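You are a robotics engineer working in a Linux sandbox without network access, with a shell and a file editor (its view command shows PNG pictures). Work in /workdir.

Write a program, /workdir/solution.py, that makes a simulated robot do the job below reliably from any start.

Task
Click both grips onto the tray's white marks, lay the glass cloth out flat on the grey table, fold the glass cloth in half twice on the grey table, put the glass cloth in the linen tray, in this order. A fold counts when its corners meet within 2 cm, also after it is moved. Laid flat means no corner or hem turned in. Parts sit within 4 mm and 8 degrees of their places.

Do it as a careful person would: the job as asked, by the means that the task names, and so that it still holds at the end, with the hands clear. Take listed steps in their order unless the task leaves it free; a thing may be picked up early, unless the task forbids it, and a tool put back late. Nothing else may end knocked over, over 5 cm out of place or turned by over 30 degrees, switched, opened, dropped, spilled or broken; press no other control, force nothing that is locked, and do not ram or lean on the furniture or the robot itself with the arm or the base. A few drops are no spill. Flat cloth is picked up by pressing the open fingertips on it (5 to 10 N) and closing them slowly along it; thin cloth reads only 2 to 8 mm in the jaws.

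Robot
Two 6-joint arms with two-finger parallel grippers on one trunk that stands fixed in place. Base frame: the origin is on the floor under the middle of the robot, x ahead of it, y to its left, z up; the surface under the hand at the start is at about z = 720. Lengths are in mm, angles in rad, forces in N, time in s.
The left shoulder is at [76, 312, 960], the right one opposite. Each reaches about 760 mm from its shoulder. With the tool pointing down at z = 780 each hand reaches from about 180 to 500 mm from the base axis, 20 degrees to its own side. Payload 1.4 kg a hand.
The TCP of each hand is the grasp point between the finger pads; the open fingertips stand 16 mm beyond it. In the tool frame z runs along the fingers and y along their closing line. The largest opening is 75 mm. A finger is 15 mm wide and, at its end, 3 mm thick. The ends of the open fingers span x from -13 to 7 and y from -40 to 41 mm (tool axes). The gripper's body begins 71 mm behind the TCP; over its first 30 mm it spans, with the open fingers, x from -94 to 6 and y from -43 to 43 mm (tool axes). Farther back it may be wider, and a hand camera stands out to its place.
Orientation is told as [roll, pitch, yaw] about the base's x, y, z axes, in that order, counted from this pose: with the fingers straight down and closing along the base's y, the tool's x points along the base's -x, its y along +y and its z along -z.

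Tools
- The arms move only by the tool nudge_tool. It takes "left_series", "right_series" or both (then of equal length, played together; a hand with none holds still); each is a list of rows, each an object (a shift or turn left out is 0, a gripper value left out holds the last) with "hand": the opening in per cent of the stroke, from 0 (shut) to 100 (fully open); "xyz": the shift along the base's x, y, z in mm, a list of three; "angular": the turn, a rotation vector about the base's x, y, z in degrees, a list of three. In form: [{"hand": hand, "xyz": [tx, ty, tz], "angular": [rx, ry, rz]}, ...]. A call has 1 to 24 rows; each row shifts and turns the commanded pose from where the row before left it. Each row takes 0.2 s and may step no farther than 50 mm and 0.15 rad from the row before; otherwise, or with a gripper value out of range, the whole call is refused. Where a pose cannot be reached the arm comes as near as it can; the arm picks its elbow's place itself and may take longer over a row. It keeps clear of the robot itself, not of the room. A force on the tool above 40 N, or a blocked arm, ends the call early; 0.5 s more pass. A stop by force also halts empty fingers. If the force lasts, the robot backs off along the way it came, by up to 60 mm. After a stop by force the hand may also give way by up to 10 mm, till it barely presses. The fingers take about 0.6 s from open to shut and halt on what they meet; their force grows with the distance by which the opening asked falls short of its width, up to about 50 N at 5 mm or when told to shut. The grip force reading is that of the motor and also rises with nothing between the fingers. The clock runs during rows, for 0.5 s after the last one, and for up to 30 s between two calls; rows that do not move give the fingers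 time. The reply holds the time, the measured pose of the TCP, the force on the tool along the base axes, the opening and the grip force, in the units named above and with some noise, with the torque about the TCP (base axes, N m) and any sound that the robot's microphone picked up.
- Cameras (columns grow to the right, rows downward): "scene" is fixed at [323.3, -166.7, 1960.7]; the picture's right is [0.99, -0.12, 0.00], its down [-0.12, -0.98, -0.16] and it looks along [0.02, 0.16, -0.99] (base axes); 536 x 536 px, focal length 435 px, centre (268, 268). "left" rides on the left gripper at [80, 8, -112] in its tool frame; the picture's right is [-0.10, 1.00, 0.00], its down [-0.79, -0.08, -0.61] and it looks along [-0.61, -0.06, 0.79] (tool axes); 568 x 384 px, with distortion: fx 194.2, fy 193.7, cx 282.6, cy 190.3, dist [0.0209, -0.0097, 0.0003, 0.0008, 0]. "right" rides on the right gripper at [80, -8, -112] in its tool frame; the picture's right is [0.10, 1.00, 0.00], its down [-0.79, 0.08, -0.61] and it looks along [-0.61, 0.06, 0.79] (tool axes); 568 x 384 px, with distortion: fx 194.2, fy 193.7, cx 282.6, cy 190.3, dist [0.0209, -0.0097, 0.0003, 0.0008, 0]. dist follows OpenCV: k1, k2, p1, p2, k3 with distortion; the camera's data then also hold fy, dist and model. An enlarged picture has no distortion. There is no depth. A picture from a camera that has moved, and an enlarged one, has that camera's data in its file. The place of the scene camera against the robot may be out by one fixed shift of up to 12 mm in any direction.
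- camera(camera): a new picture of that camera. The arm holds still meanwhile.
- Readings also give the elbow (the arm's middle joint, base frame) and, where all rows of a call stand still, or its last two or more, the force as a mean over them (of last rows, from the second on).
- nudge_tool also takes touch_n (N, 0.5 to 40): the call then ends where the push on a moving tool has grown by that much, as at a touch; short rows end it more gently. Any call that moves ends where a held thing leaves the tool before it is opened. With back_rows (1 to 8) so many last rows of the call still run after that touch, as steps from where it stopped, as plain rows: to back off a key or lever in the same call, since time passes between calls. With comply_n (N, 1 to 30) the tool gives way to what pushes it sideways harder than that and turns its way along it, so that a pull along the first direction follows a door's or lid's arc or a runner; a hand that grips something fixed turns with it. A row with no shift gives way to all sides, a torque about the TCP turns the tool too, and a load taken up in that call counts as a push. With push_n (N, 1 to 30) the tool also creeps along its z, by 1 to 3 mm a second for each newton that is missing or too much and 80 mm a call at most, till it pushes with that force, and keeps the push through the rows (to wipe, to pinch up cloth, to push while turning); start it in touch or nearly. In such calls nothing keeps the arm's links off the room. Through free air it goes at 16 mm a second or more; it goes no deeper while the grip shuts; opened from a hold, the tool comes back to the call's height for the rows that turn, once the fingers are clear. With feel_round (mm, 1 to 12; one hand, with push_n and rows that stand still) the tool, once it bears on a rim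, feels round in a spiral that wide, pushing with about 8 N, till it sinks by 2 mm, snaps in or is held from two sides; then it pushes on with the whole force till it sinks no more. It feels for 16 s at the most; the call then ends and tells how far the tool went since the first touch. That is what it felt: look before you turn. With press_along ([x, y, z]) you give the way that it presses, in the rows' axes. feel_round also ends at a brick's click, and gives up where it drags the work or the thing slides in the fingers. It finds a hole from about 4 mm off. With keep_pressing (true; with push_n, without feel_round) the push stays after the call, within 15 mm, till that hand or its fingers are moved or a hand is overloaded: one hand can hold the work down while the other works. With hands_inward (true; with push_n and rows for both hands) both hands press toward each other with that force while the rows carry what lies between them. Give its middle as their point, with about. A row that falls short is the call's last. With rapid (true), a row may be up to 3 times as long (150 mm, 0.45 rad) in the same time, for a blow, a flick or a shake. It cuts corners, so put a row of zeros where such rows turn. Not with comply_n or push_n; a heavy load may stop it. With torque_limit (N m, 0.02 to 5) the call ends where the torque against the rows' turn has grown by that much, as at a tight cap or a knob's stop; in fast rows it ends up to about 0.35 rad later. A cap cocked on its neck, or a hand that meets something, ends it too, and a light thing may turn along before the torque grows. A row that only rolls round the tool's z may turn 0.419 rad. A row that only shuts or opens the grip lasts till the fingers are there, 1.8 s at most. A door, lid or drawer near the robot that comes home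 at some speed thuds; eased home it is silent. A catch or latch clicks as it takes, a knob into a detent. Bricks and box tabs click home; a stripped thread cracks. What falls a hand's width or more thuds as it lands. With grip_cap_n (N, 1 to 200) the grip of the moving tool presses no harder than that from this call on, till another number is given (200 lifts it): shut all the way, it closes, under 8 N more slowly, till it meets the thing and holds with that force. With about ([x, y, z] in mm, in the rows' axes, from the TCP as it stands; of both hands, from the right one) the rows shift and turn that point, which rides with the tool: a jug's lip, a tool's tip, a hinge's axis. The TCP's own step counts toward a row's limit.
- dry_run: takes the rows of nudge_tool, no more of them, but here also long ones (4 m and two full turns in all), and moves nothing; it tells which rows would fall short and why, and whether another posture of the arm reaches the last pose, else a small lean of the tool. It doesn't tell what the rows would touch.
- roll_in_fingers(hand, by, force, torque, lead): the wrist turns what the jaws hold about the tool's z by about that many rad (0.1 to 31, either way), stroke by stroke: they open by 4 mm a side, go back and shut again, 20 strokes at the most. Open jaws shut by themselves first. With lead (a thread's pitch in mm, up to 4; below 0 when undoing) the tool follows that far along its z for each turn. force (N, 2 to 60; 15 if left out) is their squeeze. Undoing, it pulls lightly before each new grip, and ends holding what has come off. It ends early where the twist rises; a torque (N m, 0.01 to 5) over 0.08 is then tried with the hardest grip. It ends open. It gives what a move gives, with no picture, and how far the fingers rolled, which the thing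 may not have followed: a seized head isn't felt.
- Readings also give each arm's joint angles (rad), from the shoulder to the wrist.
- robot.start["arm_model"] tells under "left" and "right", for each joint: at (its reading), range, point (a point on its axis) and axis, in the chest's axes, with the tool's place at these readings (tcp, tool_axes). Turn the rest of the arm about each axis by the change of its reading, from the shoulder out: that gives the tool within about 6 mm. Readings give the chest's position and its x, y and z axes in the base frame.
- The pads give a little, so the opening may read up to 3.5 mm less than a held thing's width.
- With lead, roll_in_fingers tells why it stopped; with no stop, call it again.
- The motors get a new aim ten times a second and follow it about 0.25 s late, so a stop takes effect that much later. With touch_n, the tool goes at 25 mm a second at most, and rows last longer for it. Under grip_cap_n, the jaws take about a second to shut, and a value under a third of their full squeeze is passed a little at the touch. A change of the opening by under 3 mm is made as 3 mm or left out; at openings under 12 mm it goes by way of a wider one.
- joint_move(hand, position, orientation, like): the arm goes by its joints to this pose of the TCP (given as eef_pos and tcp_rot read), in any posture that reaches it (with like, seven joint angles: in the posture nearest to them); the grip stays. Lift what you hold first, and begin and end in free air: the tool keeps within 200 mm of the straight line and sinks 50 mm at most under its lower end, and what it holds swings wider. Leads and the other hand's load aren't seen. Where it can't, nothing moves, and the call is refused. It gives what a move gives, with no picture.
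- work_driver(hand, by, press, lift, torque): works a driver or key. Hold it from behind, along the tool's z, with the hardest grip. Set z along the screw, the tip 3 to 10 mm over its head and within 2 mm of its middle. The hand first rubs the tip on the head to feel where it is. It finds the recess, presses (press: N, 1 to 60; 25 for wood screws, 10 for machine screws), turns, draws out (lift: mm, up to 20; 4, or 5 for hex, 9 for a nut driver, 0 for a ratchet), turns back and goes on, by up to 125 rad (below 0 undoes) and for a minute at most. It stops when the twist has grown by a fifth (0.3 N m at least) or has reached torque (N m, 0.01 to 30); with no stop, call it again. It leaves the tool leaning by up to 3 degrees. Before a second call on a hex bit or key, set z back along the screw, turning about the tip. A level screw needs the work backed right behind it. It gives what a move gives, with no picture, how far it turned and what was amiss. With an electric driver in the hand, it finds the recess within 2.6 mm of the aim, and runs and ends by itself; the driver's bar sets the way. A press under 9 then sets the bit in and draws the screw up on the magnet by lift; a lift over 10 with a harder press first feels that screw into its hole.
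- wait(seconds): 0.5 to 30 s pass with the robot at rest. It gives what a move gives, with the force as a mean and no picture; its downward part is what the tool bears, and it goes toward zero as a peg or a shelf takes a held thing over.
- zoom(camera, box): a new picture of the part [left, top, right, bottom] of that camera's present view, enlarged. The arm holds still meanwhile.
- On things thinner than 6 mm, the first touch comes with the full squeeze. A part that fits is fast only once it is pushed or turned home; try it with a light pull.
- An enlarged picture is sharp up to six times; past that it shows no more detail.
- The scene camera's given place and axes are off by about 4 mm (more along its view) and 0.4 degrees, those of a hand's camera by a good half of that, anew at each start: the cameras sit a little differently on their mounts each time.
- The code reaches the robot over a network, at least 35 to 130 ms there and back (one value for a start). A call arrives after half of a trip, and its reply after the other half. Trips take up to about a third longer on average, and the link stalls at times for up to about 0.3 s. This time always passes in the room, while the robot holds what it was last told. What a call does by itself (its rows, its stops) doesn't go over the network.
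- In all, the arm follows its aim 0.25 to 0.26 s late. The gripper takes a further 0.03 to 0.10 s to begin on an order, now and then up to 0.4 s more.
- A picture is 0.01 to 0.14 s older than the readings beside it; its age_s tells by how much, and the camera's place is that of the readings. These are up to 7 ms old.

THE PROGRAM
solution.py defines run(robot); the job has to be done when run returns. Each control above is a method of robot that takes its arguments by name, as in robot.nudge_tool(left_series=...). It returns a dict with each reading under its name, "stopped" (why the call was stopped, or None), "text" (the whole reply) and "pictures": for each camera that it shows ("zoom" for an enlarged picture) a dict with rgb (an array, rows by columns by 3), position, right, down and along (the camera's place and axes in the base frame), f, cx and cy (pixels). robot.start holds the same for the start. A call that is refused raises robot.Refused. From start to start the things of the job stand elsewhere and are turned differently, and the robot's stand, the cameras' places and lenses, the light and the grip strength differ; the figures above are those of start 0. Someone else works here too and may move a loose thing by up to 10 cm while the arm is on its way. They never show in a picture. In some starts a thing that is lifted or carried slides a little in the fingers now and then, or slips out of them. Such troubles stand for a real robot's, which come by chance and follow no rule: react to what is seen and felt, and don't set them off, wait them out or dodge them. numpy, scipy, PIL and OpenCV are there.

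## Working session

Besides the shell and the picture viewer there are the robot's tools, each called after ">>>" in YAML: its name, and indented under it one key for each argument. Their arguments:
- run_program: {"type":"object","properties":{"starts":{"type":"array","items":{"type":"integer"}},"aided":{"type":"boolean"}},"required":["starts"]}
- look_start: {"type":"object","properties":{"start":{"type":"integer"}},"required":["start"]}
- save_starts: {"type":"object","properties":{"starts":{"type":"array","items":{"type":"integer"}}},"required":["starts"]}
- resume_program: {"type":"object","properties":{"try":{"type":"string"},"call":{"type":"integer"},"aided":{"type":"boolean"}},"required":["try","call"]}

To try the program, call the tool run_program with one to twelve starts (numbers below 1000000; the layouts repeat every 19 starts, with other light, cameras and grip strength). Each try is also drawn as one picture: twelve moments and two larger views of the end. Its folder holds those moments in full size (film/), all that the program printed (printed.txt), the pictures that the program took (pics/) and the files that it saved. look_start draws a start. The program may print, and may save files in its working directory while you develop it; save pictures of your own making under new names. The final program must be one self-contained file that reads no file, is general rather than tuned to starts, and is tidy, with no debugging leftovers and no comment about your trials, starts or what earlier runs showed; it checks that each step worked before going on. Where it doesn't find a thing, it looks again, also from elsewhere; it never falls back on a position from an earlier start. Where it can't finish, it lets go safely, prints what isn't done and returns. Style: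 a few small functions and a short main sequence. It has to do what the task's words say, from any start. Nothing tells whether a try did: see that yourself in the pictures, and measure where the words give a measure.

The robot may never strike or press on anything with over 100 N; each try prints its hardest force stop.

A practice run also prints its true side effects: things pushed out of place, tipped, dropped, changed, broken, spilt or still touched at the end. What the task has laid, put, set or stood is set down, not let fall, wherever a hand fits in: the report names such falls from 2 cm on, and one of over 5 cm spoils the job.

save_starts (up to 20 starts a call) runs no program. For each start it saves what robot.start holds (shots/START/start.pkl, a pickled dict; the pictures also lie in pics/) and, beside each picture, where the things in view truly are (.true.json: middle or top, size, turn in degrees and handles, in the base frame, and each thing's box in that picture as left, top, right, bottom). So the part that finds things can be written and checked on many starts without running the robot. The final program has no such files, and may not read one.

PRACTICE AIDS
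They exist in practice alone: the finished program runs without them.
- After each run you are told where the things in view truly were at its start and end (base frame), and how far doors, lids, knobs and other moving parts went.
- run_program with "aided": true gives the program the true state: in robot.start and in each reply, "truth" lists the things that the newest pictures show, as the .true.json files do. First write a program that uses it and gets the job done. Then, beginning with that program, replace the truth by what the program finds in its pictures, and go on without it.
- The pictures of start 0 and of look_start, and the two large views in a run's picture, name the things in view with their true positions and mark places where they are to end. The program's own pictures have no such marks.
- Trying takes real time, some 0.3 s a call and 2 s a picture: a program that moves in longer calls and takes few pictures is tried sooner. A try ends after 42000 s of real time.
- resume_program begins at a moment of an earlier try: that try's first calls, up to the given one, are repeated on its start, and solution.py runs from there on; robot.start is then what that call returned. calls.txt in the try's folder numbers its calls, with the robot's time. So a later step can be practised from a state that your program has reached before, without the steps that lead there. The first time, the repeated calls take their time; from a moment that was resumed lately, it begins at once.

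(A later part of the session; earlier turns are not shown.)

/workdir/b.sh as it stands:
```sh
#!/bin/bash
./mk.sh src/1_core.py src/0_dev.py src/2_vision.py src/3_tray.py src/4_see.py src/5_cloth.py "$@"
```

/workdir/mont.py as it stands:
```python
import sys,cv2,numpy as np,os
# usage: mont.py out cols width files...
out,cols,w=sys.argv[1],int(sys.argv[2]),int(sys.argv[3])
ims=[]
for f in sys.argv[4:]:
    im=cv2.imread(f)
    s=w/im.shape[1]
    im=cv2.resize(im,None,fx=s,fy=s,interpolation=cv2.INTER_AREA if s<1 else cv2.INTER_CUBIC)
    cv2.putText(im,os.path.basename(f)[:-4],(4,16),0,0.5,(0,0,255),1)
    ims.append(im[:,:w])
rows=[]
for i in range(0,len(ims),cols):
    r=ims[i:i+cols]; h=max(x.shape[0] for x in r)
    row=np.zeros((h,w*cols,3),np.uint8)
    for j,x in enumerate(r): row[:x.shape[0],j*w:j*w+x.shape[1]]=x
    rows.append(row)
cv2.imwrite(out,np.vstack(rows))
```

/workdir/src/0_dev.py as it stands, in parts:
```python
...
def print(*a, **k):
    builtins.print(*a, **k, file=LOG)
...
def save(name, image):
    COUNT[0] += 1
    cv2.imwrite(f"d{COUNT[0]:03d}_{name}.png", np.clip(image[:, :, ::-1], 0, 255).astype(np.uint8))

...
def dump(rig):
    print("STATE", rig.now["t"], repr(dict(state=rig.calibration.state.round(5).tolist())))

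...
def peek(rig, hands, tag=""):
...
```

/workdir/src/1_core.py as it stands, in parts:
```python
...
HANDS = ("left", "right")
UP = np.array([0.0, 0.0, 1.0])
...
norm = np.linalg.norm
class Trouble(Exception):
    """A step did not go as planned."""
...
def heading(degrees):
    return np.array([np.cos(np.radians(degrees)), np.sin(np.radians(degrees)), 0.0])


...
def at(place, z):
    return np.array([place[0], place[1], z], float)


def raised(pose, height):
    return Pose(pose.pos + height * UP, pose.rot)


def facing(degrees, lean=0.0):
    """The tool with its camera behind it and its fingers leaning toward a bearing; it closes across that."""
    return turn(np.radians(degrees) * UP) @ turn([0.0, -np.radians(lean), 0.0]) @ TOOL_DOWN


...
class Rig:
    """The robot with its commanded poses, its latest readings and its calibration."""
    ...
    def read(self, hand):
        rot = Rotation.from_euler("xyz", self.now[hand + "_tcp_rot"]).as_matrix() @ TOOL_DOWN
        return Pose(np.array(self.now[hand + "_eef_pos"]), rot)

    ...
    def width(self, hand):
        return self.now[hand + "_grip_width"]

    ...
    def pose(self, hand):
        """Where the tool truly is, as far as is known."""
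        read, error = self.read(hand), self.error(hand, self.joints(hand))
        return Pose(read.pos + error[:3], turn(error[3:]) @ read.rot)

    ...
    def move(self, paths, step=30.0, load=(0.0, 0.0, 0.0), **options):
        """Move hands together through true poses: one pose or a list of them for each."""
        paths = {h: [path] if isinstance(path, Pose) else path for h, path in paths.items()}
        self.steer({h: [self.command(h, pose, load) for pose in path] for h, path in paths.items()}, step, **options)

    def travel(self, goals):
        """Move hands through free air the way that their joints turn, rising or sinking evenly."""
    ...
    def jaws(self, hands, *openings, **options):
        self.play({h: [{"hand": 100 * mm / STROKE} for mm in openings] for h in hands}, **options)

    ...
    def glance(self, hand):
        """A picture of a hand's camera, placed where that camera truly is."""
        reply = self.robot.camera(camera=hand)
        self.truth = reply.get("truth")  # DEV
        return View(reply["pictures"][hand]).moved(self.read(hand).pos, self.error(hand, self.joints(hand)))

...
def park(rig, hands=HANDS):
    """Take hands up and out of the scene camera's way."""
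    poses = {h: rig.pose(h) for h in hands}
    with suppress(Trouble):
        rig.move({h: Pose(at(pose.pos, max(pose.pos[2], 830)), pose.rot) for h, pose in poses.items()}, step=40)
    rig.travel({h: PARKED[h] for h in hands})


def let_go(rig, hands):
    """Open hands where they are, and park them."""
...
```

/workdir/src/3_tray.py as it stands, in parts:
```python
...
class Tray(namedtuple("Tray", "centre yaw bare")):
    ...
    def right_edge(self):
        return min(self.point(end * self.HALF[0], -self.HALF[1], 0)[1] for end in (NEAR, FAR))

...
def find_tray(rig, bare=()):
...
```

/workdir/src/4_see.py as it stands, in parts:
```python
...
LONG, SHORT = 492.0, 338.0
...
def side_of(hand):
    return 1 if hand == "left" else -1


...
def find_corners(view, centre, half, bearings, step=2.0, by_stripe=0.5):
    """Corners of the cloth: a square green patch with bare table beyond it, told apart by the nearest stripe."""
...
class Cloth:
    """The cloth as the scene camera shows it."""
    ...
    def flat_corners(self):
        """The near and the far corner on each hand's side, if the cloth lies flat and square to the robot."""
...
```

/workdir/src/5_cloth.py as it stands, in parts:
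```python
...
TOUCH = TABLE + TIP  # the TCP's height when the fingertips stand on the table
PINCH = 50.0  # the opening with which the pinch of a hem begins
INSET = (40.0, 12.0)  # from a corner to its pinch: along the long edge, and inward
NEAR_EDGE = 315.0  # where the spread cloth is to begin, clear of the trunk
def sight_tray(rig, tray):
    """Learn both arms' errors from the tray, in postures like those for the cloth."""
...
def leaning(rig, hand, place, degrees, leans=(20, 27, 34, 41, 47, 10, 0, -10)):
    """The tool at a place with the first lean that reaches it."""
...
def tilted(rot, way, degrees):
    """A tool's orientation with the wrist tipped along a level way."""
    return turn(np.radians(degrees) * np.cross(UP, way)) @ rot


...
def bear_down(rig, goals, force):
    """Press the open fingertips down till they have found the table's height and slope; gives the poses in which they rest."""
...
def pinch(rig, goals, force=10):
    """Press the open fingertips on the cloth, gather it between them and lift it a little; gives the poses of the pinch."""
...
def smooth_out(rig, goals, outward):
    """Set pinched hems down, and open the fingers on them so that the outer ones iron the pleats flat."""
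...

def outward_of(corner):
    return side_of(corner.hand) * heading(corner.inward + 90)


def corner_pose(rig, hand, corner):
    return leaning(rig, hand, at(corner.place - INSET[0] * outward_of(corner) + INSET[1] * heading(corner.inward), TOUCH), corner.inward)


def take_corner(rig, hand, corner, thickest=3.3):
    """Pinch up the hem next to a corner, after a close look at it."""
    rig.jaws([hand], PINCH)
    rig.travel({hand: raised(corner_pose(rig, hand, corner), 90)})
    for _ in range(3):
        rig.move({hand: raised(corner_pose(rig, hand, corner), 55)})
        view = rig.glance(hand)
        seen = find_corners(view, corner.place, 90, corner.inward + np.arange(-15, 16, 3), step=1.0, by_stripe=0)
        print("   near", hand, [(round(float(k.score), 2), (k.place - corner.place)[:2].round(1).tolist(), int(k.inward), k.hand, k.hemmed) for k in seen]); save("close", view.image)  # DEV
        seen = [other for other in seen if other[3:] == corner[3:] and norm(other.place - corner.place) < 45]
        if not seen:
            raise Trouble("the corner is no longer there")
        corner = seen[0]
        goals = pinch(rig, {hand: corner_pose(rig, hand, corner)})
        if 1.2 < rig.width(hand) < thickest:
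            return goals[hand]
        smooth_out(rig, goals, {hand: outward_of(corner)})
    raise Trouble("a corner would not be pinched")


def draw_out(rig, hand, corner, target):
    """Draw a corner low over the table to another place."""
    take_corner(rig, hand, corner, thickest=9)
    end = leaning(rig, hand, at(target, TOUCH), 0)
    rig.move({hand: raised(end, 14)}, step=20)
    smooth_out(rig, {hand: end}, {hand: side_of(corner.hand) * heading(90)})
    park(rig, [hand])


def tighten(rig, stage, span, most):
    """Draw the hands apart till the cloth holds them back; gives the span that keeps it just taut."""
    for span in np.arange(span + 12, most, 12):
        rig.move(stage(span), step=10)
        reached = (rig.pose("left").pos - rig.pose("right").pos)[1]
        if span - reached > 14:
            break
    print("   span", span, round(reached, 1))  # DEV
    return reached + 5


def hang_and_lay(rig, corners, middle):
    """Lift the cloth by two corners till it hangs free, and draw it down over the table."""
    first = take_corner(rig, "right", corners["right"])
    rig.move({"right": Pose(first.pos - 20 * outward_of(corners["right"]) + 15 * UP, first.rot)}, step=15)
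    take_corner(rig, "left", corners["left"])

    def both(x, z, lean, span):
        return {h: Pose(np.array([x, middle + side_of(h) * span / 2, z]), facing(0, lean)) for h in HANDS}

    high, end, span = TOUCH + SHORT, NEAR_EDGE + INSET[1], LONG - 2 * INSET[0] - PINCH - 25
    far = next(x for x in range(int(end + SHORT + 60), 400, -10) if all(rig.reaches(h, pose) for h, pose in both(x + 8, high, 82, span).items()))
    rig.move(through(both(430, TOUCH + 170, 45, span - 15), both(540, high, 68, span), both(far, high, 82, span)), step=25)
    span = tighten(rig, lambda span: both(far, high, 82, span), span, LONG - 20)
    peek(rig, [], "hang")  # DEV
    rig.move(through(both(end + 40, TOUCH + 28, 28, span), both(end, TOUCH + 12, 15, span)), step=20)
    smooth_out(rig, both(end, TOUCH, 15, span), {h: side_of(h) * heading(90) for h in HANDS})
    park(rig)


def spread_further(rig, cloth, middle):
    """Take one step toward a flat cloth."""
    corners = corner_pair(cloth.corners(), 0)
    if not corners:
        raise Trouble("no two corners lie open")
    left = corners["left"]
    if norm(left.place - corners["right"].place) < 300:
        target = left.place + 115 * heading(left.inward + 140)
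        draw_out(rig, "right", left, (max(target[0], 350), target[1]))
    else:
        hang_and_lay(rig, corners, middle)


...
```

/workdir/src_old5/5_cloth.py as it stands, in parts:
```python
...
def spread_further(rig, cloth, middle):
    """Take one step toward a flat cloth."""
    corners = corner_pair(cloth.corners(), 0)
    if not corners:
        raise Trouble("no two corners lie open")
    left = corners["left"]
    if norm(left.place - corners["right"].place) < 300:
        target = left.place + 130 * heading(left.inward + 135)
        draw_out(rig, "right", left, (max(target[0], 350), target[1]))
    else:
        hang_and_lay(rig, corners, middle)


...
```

```bash
cd /workdir; ./st.py 095 | cut -c1-420; python3 mont.py m.png 6 300 $(for s in 0 1 2 3 4 5 6 7 8 9 10 11; do ls runs/095_start$s/d*cloth.png | sed -n '2p;$p'; done)
```

```text
095_start0 t 677.0 grips ; spread w1.6 0.45 h49 ; spread w2.3 w2.3 0.9 h23 ; spread w2.3 w2.3 0.92 h25 ; spread w2.5 w2.3 0.92 h21 ; spread w3.5 w3.7 w3.0 !the corner is no longer there. 0.89 h30 ; spread w2.8 w2.3 0.75 h24 ; spread w2.3 w2.3 0.76 h28 ; spread w2.1 w2.3 0.72 h23 ; spread !the corner is no longer there. ?
095_start1 t 596.5 grips ; spread w1.7 0.49 h50 ; spread w2.0 w2.0 0.9 h24 ; spread w2.0 !the corner is no longer there. 0.95 h19 ; spread w2.9 w2.0 0.82 h44 ; spread w2.0 !the corner is no longer there. 0.9 h29 ; spread w2.6 w2.3 0.88 h33 ; spread w2.0 w2.3 0.86 h33 ; spread w2.0 w2.0 0.87 h26 ; spread w2.0 w2.3 ?
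095_start2 t 182.8 grips ; spread w4.2 0.47 h45 ; spread !no two corners lie open. ?
095_start3 t 166.5 grips ; spread w1.7 0.42 h48 ; spread !no two corners lie open. ?
095_start4 t 356.6 grips ; spread w1.8 0.34 h59 ; spread w2.8 0.42 h58 ; spread w2.4 w2.8 0.94 h25 ; spread w2.4 w2.8 0.97 h11 ; spread !no two corners lie open. ?
095_start5 t 531.6 grips ; spread w1.7 0.46 h50 ; spread w8.5 w2.7 w2.4 0.86 h34 ; spread w2.0 w0.0 w2.0 0.91 h29 ; spread w2.0 w2.4 0.89 h27 ; spread !the corner is no longer there. 0.89 h27 ; spread !the corner is no longer there. 0.89 h27 ; spread !the corner is no longer there. 0.89 h27 ; spread w2.4 w2.0 0.8 h24 ; spread !no two corners lie open. ?
095_start6 t 602.7 grips ; spread w1.8 0.45 h51 ; spread w2.2 w1.8 0.92 h19 ; spread w2.2 w2.8 0.97 h12 ; spread w2.4 w2.2 0.95 h24 ; spread w2.6 w2.2 0.82 h40 ; spread w2.2 w2.2 0.79 h32 ; spread w2.2 w2.6 0.76 h27 ; spread w2.0 !the corner is no longer there. 0.74 h27 ; spread w3.6 w2.6 !the corner is no longer there. ?
095_start7 t 534.6 grips ; spread w1.7 0.45 h51 ; spread w2.2 w2.9 0.95 h26 ; spread w3.1 w2.2 0.98 h17 ; spread w2.2 w2.2 0.96 h22 ; spread !the corner is no longer there. 0.96 h22 ; spread !the corner is no longer there. 0.96 h22 ; spread w2.2 w2.6 0.85 h40 ; spread w2.2 !the corner is no longer there. 0.83 h41 ; spread w3.6 w4.3 w3.6 !a corner would not be pinched. ?
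095_start8 t 384.8 grips ; spread w1.7 0.46 h50 ; spread w2.0 !the corner is no longer there. 0.47 h50 ; spread w2.0 !the corner is no longer there. 0.47 h50 ; spread w2.7 !the corner is no longer there. 0.48 h50 ; spread w2.4 !the corner is no longer there. 0.49 h50 ; spread w3.7 !the corner is no longer there. 0.49 h50 ; spread !the corner is no longer there. 0.49 h50 ; spread !the corner is no longer there. 0.49 h
095_start9 t 266.1 grips ; spread w2.2 0.35 h58 ; spread w2.2 0.39 h52 ; spread !the corner is no longer there. 0.39 h52 ; spread !the corner is no longer there. 0.39 h52 ; spread !the corner is no longer there. 0.39 h52 ; spread !the corner is no longer there. 0.39 h52 ; spread !the corner is no longer there. 0.39 h52 ; spread !the corner is no longer there. 0.39 h52 ; spread !the corner is no longer there. ?
095_start10 t 565.8 grips ; spread w3.7 0.34 h59 ; spread w2.3 0.4 h56 ; spread w2.3 w3.7 w2.3 0.96 h19 ; spread w2.1 w2.5 0.87 h40 ; spread w2.3 w2.3 0.97 h14 ; fold1 w2.5/2.5 [1,-15,1][-6,0,4] 15/7 ; fold2 w4.8 [1,-10,-18][-10,13,-26] 21/31|15/14|27/19 ; stow w5.5 [10,0,-5][19,-6,-16] 11/26|6/13|22/17
095_start11 t 275.8 grips ; spread w3.2 0.34 h56 ; spread !the corner is no longer there. 0.34 h56 ; spread !the corner is no longer there. 0.34 h56 ; spread !the corner is no longer there. 0.34 h56 ; spread !the corner is no longer there. 0.34 h56 ; spread !the corner is no longer there. 0.34 h56 ; spread !the corner is no longer there. 0.34 h56 ; spread !the corner is no longer there. 0.34 h56 ; spread !the corner 
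```

View /workdir/m.png

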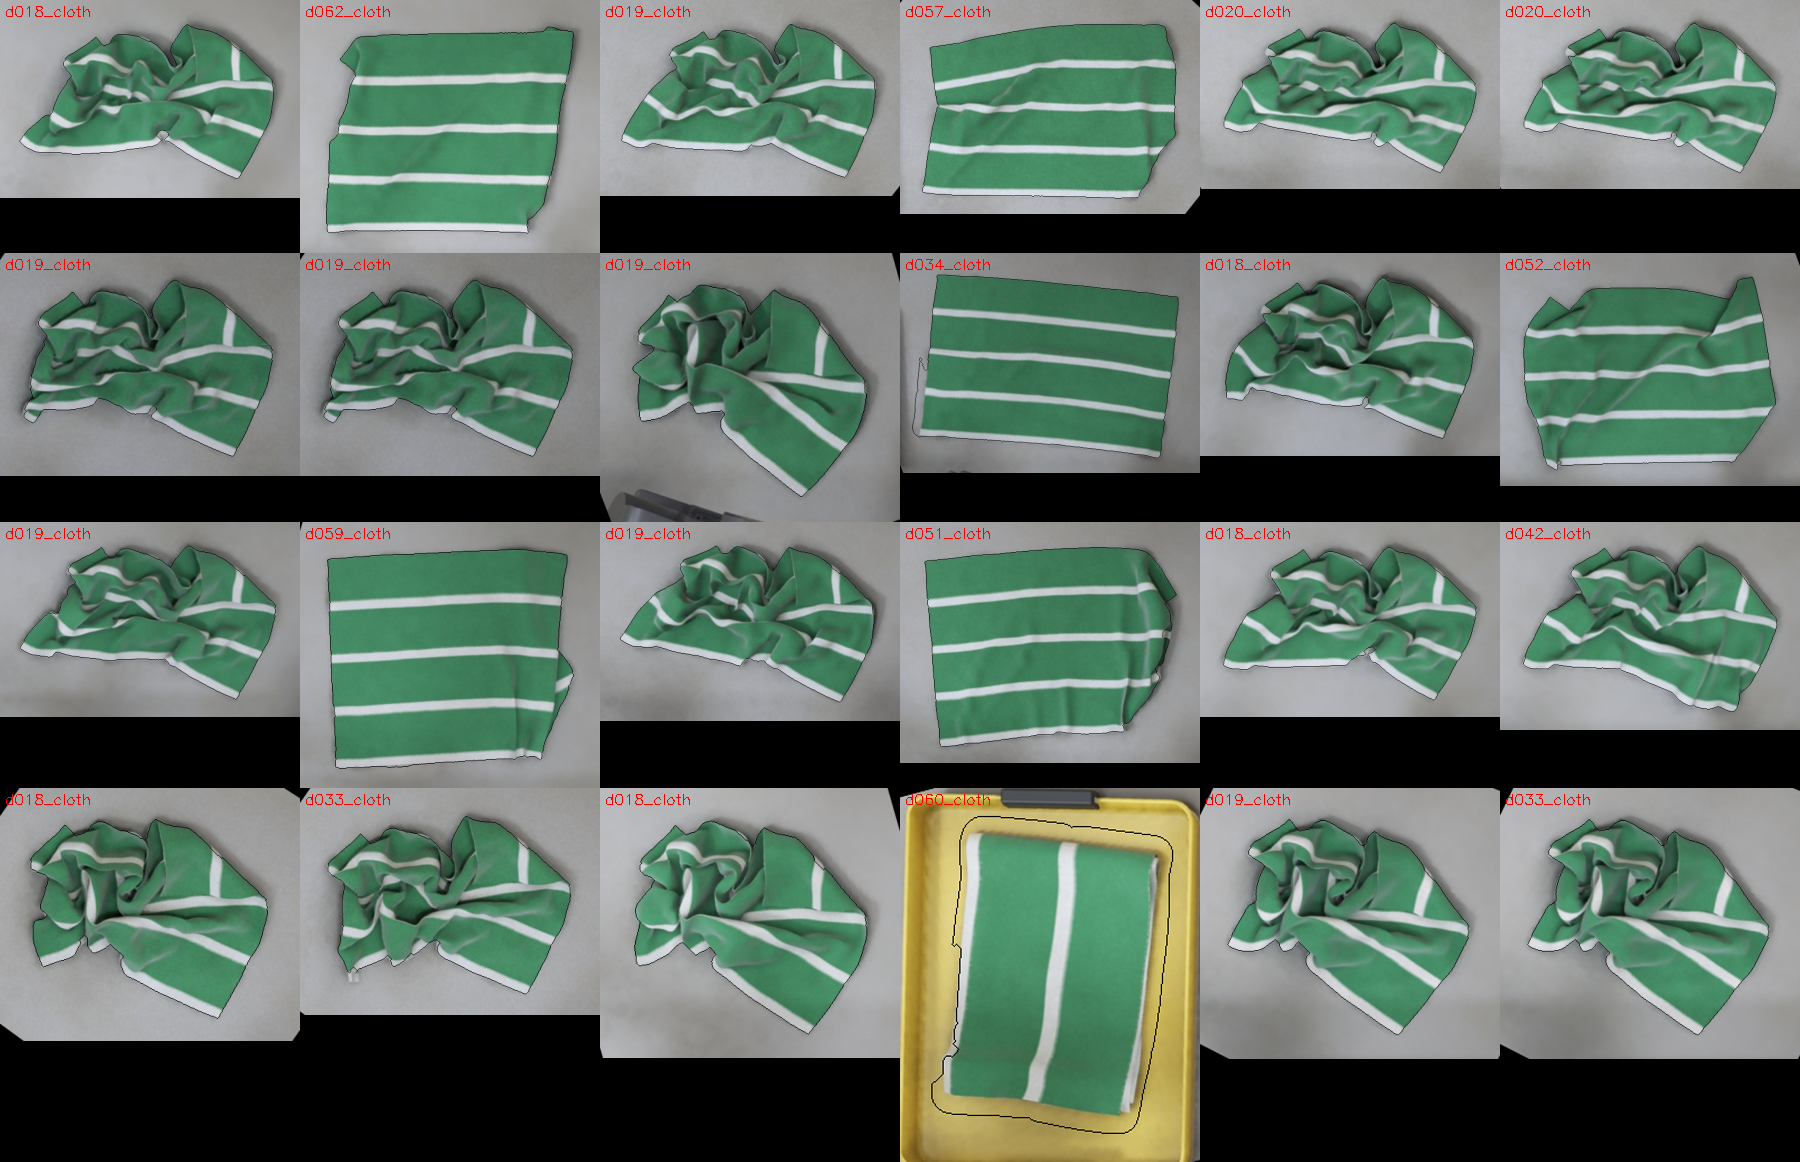

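```bash
cd /workdir; for s in 8 9 11 2; do echo == $s; grep "near\|corners\|pinched\|felt" runs/095_start$s/log.txt | awk '!a[$0]++' | sed 's/np.float64//g' | cut -c1-190 | head -14; done; python3 mont.py m.png 4 440 $(ls runs/095_start8/d*close.png | sed -n '3p') $(ls runs/095_start9/d*close.png | sed -n '1p;2p;3p') $(ls runs/095_start11/d*close.png | sed -n '1p;2p') $(ls runs/095_start11/d*peek.png | sed -n '1p') $(ls runs/095_start4/d*peek.png | sed -n '1p')
```

```text
== 8
   corners [(0.94, [307, -359], -36, 'right', True), (0.93, [417, -158], -18, 'left', True), (0.61, [452, -443], 72, 'right', False)]
   near right [(0.93, [-24.4, -67.5], -9, 'left', True), (0.84, [-8.6, -1.5], -21, 'left', True)]
      felt [((0.4), (-0.2))] [11.9] [array([-3.6,  0.5, -0. ])]
   peek pinched [1.7] [[402, -198, 759]] c0 [ 412 -177  733] 0-3 [ 87 183  11] 1-2 [ 97 124 -20] 0-1 [-168   -1   12] 3-2 [-158  -60  -19]
   corners [(0.87, [304, -371], -24, 'right', True), (0.85, [363, 5], -12, 'left', True), (0.64, [361, -228], -6, 'right', True)]
   near right [(0.93, [-15.4, 3.9], -27, 'right', True)]
      felt [((-0.2), (0.79))] [9.8] [array([-2.8,  2.8,  0. ])]
      felt [((-0.1), (0.19))] [8.9] [array([-0.4,  1.1,  0.1])]
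   peek pinched [2.0] [[313, -333, 759]] c0 [381   6 726] 0-3 [ 55 353   5] 1-2 [ 99 159 -11] 0-1 [-205  142    5] 3-2 [-161  -52  -11]
   near left []
   corners [(0.9, [295, -376], -24, 'right', True), (0.84, [367, 7], -18, 'left', True), (0.68, [356, -222], -12, 'right', True), (0.63, [358, -257], -30, 'left', True)]
   near right [(0.87, [-14.5, 10.2], -27, 'right', True)]
      felt [((-0.4), (0.28))] [9.6] [array([-3.1,  1.4,  0.2])]
   peek pinched [2.0] [[307, -334, 759]] c0 [381   6 726] 0-3 [ 60 357   5] 1-2 [ 99 158 -11] 0-1 [-205  142    5] 3-2 [-166  -57  -11]
== 9
   corners [(0.93, [471, -205], -18, 'left', True), (0.87, [363, -408], -36, 'right', True)]
   near right [(0.94, [-19.3, -74.1], -12, 'left', True), (0.85, [-5.4, -7.0], -21, 'left', True)]
      felt [((0.7), (0.17))] [13.9] [array([ 0.7,  1.1, -0. ])]
   peek pinched [2.2] [[464, -252, 758]] c0 [ 459 -231  733] 0-3 [ 86 184  11] 1-2 [100 122 -16] 0-1 [-176   -6   12] 3-2 [-162  -68  -15]
   corners [(0.97, [394, -52], 18, 'left', True), (0.95, [324, -289], -24, 'right', True), (0.65, [544, -38], -138, 'right', False)]
   near right [(0.95, [20.4, -69.8], 27, 'left', True), (0.8, [2.5, 0.2], 15, 'left', True), (0.66, [97.4, -11.3], 33, 'left', True)]
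      felt [((-0.7), (0.55))] [16.0] [array([-4. ,  0.3,  0.1])]
      felt [((-0.5), (0.27))] [12.9] [array([-1.4,  1.9,  0.1])]
   peek pinched [2.2] [[413, -85, 757]] c0 [401 -78 721] 0-3 [ 66 209  -1] 1-2 [ 98 123  -2] 0-1 [-196    6    0] 3-2 [-164  -80   -1]
   corners [(0.94, [321, -287], -24, 'right', True), (0.76, [349, -31], 36, 'left', True), (0.63, [562, -40], -138, 'left', False), (0.61, [473, -354], 72, 'right', False)]
   near right [(0.89, [120.9, 4.2], 45, 'left', False), (0.71, [24.7, -86.3], 51, 'left', True)]
   corners [(0.95, [321, -287], -24, 'right', True), (0.76, [349, -31], 36, 'left', True), (0.63, [562, -40], -138, 'left', False), (0.61, [473, -354], 72, 'right', False)]
   near right [(0.8, [120.9, 4.2], 45, 'left', False), (0.72, [24.7, -86.3], 51, 'left', True)]
   corners [(0.95, [321, -287], -24, 'right', True), (0.78, [349, -31], 36, 'left', True), (0.64, [473, -354], 72, 'right', False), (0.63, [562, -40], -138, 'left', False)]
== 11
   corners [(0.95, [385, -106], -18, 'left', True), (0.92, [277, -312], -30, 'right', True), (0.61, [371, -150], -18, 'right', True)]
   near right [(0.94, [-19.5, -70.9], -15, 'left', True), (0.85, [-7.9, -6.4], -18, 'left', True)]
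      felt [((1.1), (0.47))] [15.5] [array([-1.8,  0.6, -0. ])]
      felt [((0.1), (0.01))] [16.1] [array([-0.1,  0. , -0. ])]
   peek pinched [3.2] [[373, -154, 756]] c0 [ 363 -130  721] 0-3 [ 92 189  -1] 1-2 [ 99 122 -16] 0-1 [-171   -5    0] 3-2 [-164  -72  -15]
   corners [(0.97, [234, -172], -36, 'right', True), (0.77, [356, 59], -18, 'left', True), (0.6, [371, -268], 66, 'right', False)]
   near right []
   corners [(0.97, [234, -172], -36, 'right', True), (0.76, [356, 59], -18, 'left', True), (0.62, [320, -48], -24, 'left', True), (0.6, [371, -268], 66, 'right', False)]
   corners [(0.98, [234, -172], -36, 'right', True), (0.79, [356, 59], -18, 'left', True), (0.62, [320, -48], -24, 'left', True)]
   corners [(0.93, [234, -172], -36, 'right', True), (0.77, [356, 59], -18, 'left', True), (0.62, [320, -48], -24, 'left', True)]
   corners [(0.97, [234, -172], -36, 'right', True), (0.77, [356, 59], -18, 'left', True), (0.62, [320, -48], -24, 'left', True)]
   corners [(0.98, [234, -172], -36, 'right', True), (0.77, [356, 59], -18, 'left', True), (0.62, [320, -48], -24, 'left', True), (0.6, [371, -268], 66, 'right', False)]
== 2
   corners [(0.93, [385, -100], -24, 'left', True), (0.88, [276, -306], -30, 'right', True), (0.63, [368, -146], -18, 'right', True)]
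   near right [(0.95, [-22.7, -80.5], -12, 'left', True), (0.88, [-9.7, -12.1], -18, 'left', True)]
      felt [((0.6), (-0.02))] [16.4] [array([-0.4,  0.9, -0. ])]
   peek pinched [4.2] [[371, -153, 754]] c0 [ 357 -128  725] 0-3 [ 83 185   3] 1-2 [ 89 130 -18] 0-1 [-166   -9    4] 3-2 [-160  -64  -17]
   corners [(0.9, [270, -316], -24, 'right', True), (0.87, [368, 77], -114, 'right', False), (0.65, [312, -206], -42, 'right', True)]
Looking again: no two corners lie open.
```

View /workdir/m.png

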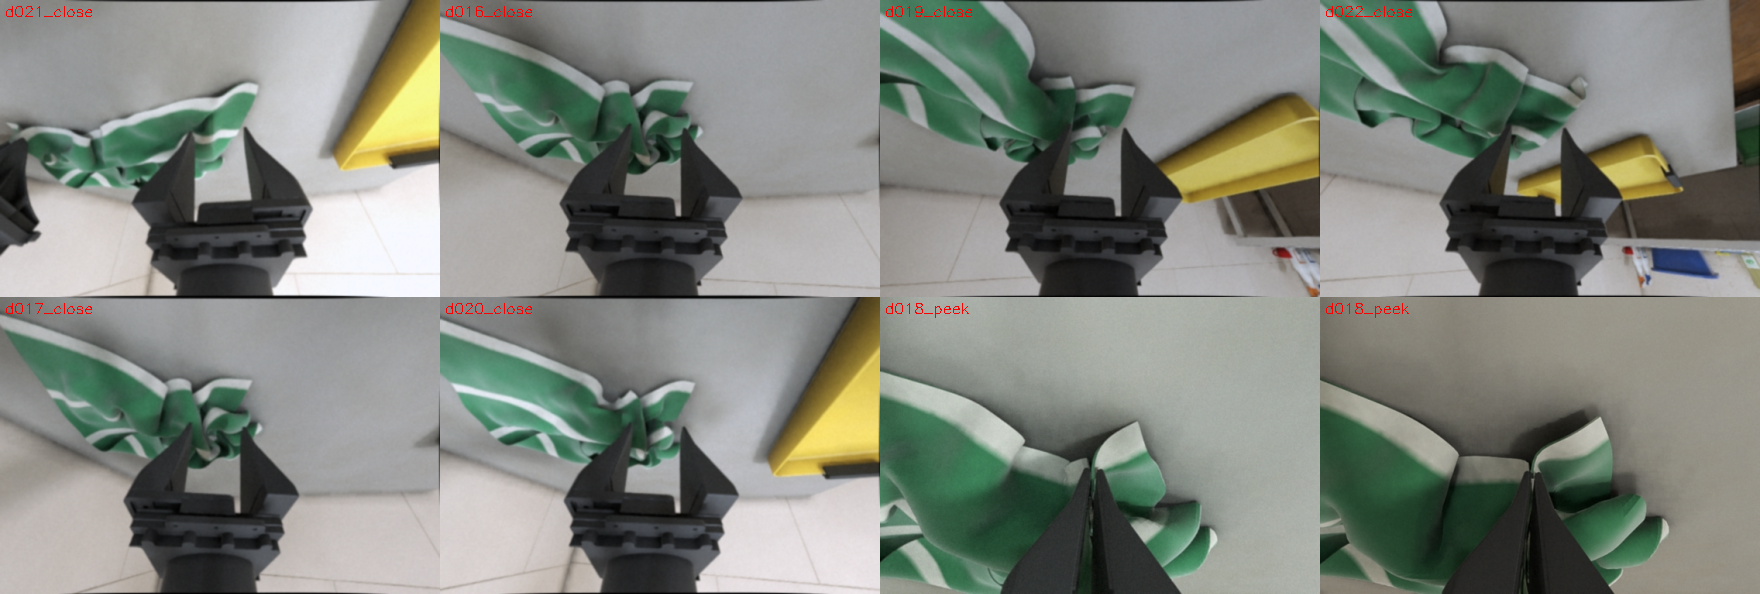

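```bash
cd /workdir; python3 mont.py m.png 4 400 $(for s in 0 1 5 6 7; do ls runs/095_start$s/d*cloth.png | sed -n '3p'; done) $(for s in 4 10; do ls runs/095_start$s/d*cloth.png | sed -n '4p'; done) $(ls runs/095_start0/d*peek.png | sed -n '2p;3p;4p') $(ls runs/095_start6/d*peek.png | sed -n '3p;4p'); grep "span\|peek hang" runs/095_start[01567]/log.txt | cut -c1-170 | awk -F: '!a[$1]++ || b[$1]++<1'
```

```text
runs/095_start0/log.txt:   span 397.0 381.7
runs/095_start0/log.txt:   peek hang [] c0 [ 701   34 1016] 0-3 [ -9 388 -24] 1-2 [-49 401   9] 0-1 [ 26  25 211] 3-2 [-14  38 244]
runs/095_start1/log.txt:   span 409.0 389.4
runs/095_start1/log.txt:   peek hang [] c0 [ 678   -5 1026] 0-3 [-23 391 -32] 1-2 [-29 447 -48] 0-1 [-41 -12 259] 3-2 [-47  44 243]
runs/095_start5/log.txt:   span 373.0 352.6
runs/095_start5/log.txt:   peek hang [] c0 [ 685  -15 1040] 0-3 [-29 363 -10] 1-2 [-36 453 -41] 0-1 [-22 -38 245] 3-2 [-29  52 214]
runs/095_start6/log.txt:   span 397.0 377.9
runs/095_start6/log.txt:   peek hang [] c0 [ 741  134 1030] 0-3 [ -5 373 -17] 1-2 [-12 460   0] 0-1 [  2 -28 230] 3-2 [ -5  59 247]
runs/095_start7/log.txt:   span 409.0 387.0
runs/095_start7/log.txt:   peek hang [] c0 [ 736   99 1027] 0-3 [-32 382 -31] 1-2 [ 41 462 -46] 0-1 [-37  -9 239] 3-2 [ 36  71 224]
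```

View /workdir/m.png

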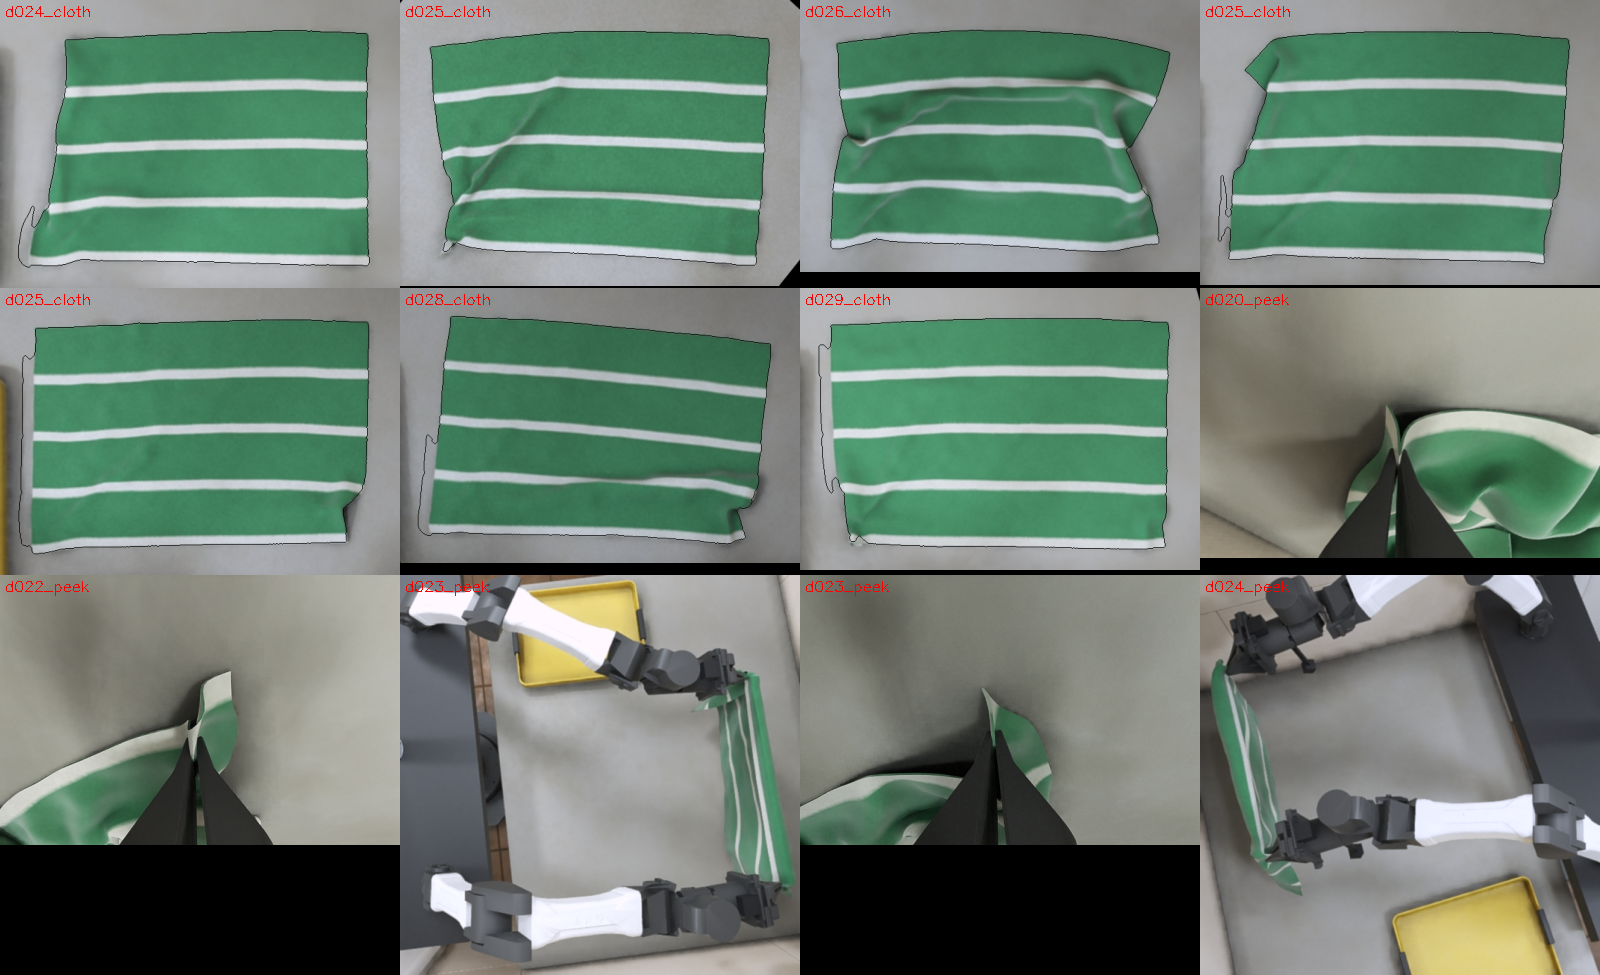

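```bash
cd /workdir; python3 - <<'EOF'
s = open('/workdir/src/5_cloth.py').read()
a = s.index('def outward_of'); b = s.index('def tighten')
s = s[:a] + '''def outward_of(corner):
    return side_of(corner.hand) * heading(corner.inward + 90 + side_of(corner.hand) * SKEW)


def corner_pose(rig, hand, corner, inset=None, skew=None):
    inset, skew = inset or INSET, SKEW if skew is None else skew
    place = corner.place - side_of(corner.hand) * inset[0] * heading(corner.inward + 90) + inset[1] * heading(corner.inward)
    return leaning(rig, hand, at(place, TOUCH), corner.inward + side_of(corner.hand) * skew)


def close_look(rig, hand, corner):
    """Come over a corner and find it again in the hand's picture."""
    rig.move({hand: raised(corner_pose(rig, hand, corner, skew=0), 55)})
    view = rig.glance(hand)
    seen = find_corners(view, corner.place, 90, corner.inward + np.arange(-15, 16, 3), step=1.0, by_stripe=0)
    print("   near", hand, [(round(float(k.score), 2), (k.place - corner.place)[:2].round(1).tolist(), int(k.inward), k.hand, k.hemmed) for k in seen]); save("close", view.image)  # DEV
    seen = [other for other in seen if other[3:] == corner[3:] and norm(other.place - corner.place) < 45]
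    if not seen:
        raise Trouble("the corner is no longer there")
    return seen[0]


def take_corner(rig, hand, corner):
    """Pinch up the hem next to a corner."""
    rig.jaws([hand], PINCH)
    rig.travel({hand: raised(corner_pose(rig, hand, corner, skew=0), 90)})
    for _ in range(3):
        corner = close_look(rig, hand, corner)
        goals = pinch(rig, {hand: corner_pose(rig, hand, corner)})
        if 1.2 < rig.width(hand) < 3.3:
            return goals[hand]
        smooth_out(rig, goals, {hand: outward_of(corner)})
    raise Trouble("a corner would not be pinched")


def draw_out(rig, hand, corner, target):
    """Slide a corner to another place under the open fingertips, and turn it square to the robot."""
    rig.jaws([hand], 24)
    rig.travel({hand: raised(corner_pose(rig, hand, corner, skew=0), 90)})
    start = bear_down(rig, {hand: corner_pose(rig, hand, close_look(rig, hand, corner), (23, 13), 0)}, 8)[hand]
    rig.move({hand: leaning(rig, hand, at(target, TOUCH), 0)}, step=12, load=7 * UP)
    peek(rig, [hand], "slid")  # DEV
    rig.move({hand: [raised(rig.pose(hand), height) for height in (0, 45)]}, step=12)
    park(rig, [hand])


''' + s[b:]
s = s.replace('''PINCH = 50.0  # the opening with which the pinch of a hem begins
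INSET = (40.0, 12.0)''', '''SKEW = 0.0
PINCH = 34.0  # the opening with which the pinch of a hem begins
INSET = (23.0, 11.0)''')
s = s.replace('''z]), facing(0, lean)) for h in HANDS}

    high, end, span = TOUCH + SHORT, NEAR_EDGE + INSET[1], LONG - 2 * INSET[0] - PINCH - 25''', '''z]), tilted(facing(side_of(h) * SKEW), heading(180), lean) if lean > 15 else facing(side_of(h) * SKEW, lean)) for h in HANDS}

    high, end, span = TOUCH + SHORT, NEAR_EDGE + INSET[1], LONG - 2 * INSET[0] - PINCH - 25''')
s = s.replace('''{h: side_of(h) * heading(90) for h in HANDS})
    park(rig)


def spread_further''', '''{h: side_of(h) * heading(90 + side_of(h) * SKEW) for h in HANDS})
    park(rig)


def spread_further''')
s = s.replace("target = left.place + 115 * heading(left.inward + 140)", "target = left.place + 130 * heading(left.inward + 135)")
open('/workdir/src/5_cloth.py','w').write(s)
EOF
cat > dev/sp.py <<'EOF'
def run(robot):
    rig = Rig(robot)
    try:
        park(rig)
        sight_tray(rig, find_tray(rig))
        for _ in range(2):
            tray, cloth = find_tray(rig), Cloth(rig); dump(rig)
            print("STEP spread")
            spread_further(rig, cloth, min(-60, tray.right_edge() - 300))
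    except Trouble as trouble:
        print(f"Looking again: {trouble}.")
        let_go(rig, HANDS)
    cloth = Cloth(rig); dump(rig); print("FLAT", bool(cloth.flat_corners()))
EOF
./b.sh dev/sp.py
```

```text
built
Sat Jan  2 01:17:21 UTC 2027
```

>>> run_program:
  starts: [0,2,3,6,9]
  aided: true

```text
start 0: the program ran to its end; ended at 116 s after 87 calls; force stops 0; side effects: none; picture: runs/096_start0/film.png
truly, at the start (base frame, mm): linen tray middle [442.0, 261.0, 740.0], turned -90.0 degrees; tray grip middle [393.0, 281.0, 736.0], turned -90.0 degrees; tray grip middle [492.0, 241.0, 736.0], turned -90.0 degrees; glass cloth middle [489.0, -268.0, 738.0], its own corners [[434.0, -154.0, 721.0], [576.0, -178.0, 721.0], [482.0, -300.0, 743.0], [325.0, -360.0, 722.0]], 30% lying open; grey table top [597.0, -61.0, 720.0], turned -90.0 degrees; linen tray top [442.0, 261.0, 725.0], turned 0.0 degrees
truly, at the end (base frame, mm): linen tray middle [442.0, 261.0, 740.0], turned -90.0 degrees; tray grip middle [393.0, 281.0, 736.0], turned -90.0 degrees; tray grip middle [492.0, 241.0, 736.0], turned -90.0 degrees; glass cloth middle [470.0, -156.0, 721.0], its own corners [[306.0, 86.0, 728.0], [620.0, 91.0, 721.0], [638.0, -400.0, 721.0], [314.0, -400.0, 724.0]], 96% lying open; grey table top [597.0, -61.0, 720.0], turned -90.0 degrees; linen tray top [442.0, 261.0, 725.0], turned 0.0 degrees

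start 2: the program ran to its end; ended at 117 s after 95 calls; force stops 0; side effects: none; picture: runs/096_start2/film.png
truly, at the start (base frame, mm): linen tray middle [405.0, 291.0, 740.0], turned -80.0 degrees; tray grip middle [352.0, 303.0, 736.0], turned -80.0 degrees; tray grip middle [457.0, 280.0, 736.0], turned -80.0 degrees; glass cloth middle [439.0, -218.0, 738.0], its own corners [[384.0, -104.0, 721.0], [526.0, -128.0, 721.0], [432.0, -250.0, 743.0], [275.0, -310.0, 722.0]], 30% lying open; grey table top [547.0, -11.0, 720.0], turned -90.0 degrees; linen tray top [405.0, 291.0, 725.0], turned 10.0 degrees
truly, at the end (base frame, mm): linen tray middle [405.0, 291.0, 740.0], turned -80.0 degrees; tray grip middle [352.0, 303.0, 736.0], turned -80.0 degrees; tray grip middle [457.0, 280.0, 736.0], turned -80.0 degrees; glass cloth middle [452.0, -128.0, 733.0], its own corners [[407.0, 96.0, 721.0], [562.0, -41.0, 721.0], [445.0, -210.0, 723.0], [457.0, -258.0, 739.0]], 39% lying open; grey table top [547.0, -11.0, 720.0], turned -90.0 degrees; linen tray top [405.0, 291.0, 725.0], turned 10.0 degrees

start 3: the program ran to its end; ended at 153 s after 132 calls; force stops 0; side effects: none; picture: runs/096_start3/film.png
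truly, at the start (base frame, mm): linen tray middle [454.0, 299.0, 740.0], turned -93.0 degrees; tray grip middle [405.0, 321.0, 736.0], turned -93.0 degrees; tray grip middle [503.0, 276.0, 736.0], turned -93.0 degrees; glass cloth middle [489.0, -218.0, 738.0], its own corners [[434.0, -104.0, 721.0], [576.0, -128.0, 721.0], [482.0, -250.0, 743.0], [325.0, -310.0, 722.0]], 30% lying open; grey table top [597.0, -11.0, 720.0], turned -90.0 degrees; linen tray top [454.0, 299.0, 725.0], turned -3.0 degrees
truly, at the end (base frame, mm): linen tray middle [454.0, 299.0, 740.0], turned -93.0 degrees; tray grip middle [405.0, 321.0, 736.0], turned -93.0 degrees; tray grip middle [503.0, 276.0, 736.0], turned -93.0 degrees; glass cloth middle [487.0, -125.0, 721.0], its own corners [[313.0, 117.0, 721.0], [639.0, 123.0, 721.0], [660.0, -367.0, 721.0], [327.0, -375.0, 722.0]], 98% lying open; grey table top [597.0, -11.0, 720.0], turned -90.0 degrees; linen tray top [454.0, 299.0, 725.0], turned -3.0 degrees

start 6: the program ran to its end; ended at 110 s after 89 calls; force stops 0; side effects: none; picture: runs/096_start6/film.png
truly, at the start (base frame, mm): linen tray middle [392.0, 369.0, 740.0], turned -91.0 degrees; tray grip middle [343.0, 390.0, 736.0], turned -91.0 degrees; tray grip middle [442.0, 348.0, 736.0], turned -91.0 degrees; glass cloth middle [439.0, -168.0, 738.0], its own corners [[384.0, -54.0, 721.0], [526.0, -78.0, 721.0], [432.0, -200.0, 743.0], [275.0, -260.0, 722.0]], 30% lying open; grey table top [547.0, 39.0, 720.0], turned -90.0 degrees; linen tray top [392.0, 369.0, 725.0], turned -1.0 degrees
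truly, at the end (base frame, mm): linen tray middle [392.0, 369.0, 740.0], turned -91.0 degrees; tray grip middle [343.0, 390.0, 736.0], turned -91.0 degrees; tray grip middle [442.0, 348.0, 736.0], turned -91.0 degrees; glass cloth middle [482.0, -53.0, 721.0], its own corners [[311.0, 191.0, 721.0], [640.0, 189.0, 721.0], [650.0, -299.0, 721.0], [328.0, -288.0, 721.0]], 97% lying open; grey table top [547.0, 39.0, 720.0], turned -90.0 degrees; linen tray top [392.0, 369.0, 725.0], turned -1.0 degrees

start 9: the program ran to its end; ended at 123 s after 92 calls; force stops 0; side effects: none; picture: runs/096_start9/film.png
truly, at the start (base frame, mm): linen tray middle [505.0, 218.0, 740.0], turned -92.0 degrees; tray grip middle [456.0, 240.0, 736.0], turned -92.0 degrees; tray grip middle [555.0, 196.0, 736.0], turned -92.0 degrees; glass cloth middle [539.0, -318.0, 738.0], its own corners [[484.0, -204.0, 721.0], [626.0, -228.0, 721.0], [532.0, -350.0, 743.0], [375.0, -410.0, 722.0]], 30% lying open; grey table top [647.0, -111.0, 720.0], turned -90.0 degrees; linen tray top [505.0, 218.0, 725.0], turned -2.0 degrees
truly, at the end (base frame, mm): linen tray middle [505.0, 218.0, 740.0], turned -92.0 degrees; tray grip middle [456.0, 240.0, 736.0], turned -92.0 degrees; tray grip middle [555.0, 196.0, 736.0], turned -92.0 degrees; glass cloth middle [471.0, -213.0, 722.0], its own corners [[314.0, 40.0, 724.0], [644.0, 16.0, 721.0], [614.0, -469.0, 721.0], [319.0, -452.0, 723.0]], 93% lying open; grey table top [647.0, -111.0, 720.0], turned -90.0 degrees; linen tray top [505.0, 218.0, 725.0], turned -2.0 degrees
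```

```bash
cd /workdir; ./st.py 096 | cut -c1-300; grep FLAT runs/096*/log.txt | tr '\n' ' '; python3 mont.py m.png 5 360 $(for s in 0 2 3 6 9; do ls runs/096_start$s/d*cloth.png | sed -n '2p'; done) $(for s in 0 2 3 6 9; do ls runs/096_start$s/d*cloth.png | sed -n '$p'; done)
```

```text
096_start0 t 115.5 grips ; spread 0.42 h55 ; spread w2.1 w2.3 0.96 h19
096_start2 t 116.3 grips ; spread 0.42 h55 ; spread w0.0 w1.9 w2.7 !stopped in row 11 (right hand): the held thin 0.39 h58
096_start3 t 152.4 grips ; spread 0.42 h62 ; spread w6.4 w0.0 w2.2 w2.2 0.98 h10
096_start6 t 110.0 grips ; spread 0.41 h64 ; spread w2.4 w2.0 0.97 h13
096_start9 t 122.5 grips ; spread 0.42 h54 ; spread w2.6 w1.9 0.93 h27
runs/096_start0/log.txt:FLAT False runs/096_start2/log.txt:FLAT False runs/096_start3/log.txt:FLAT True runs/096_start6/log.txt:FLAT True runs/096_start9/log.txt:FLAT False 
```

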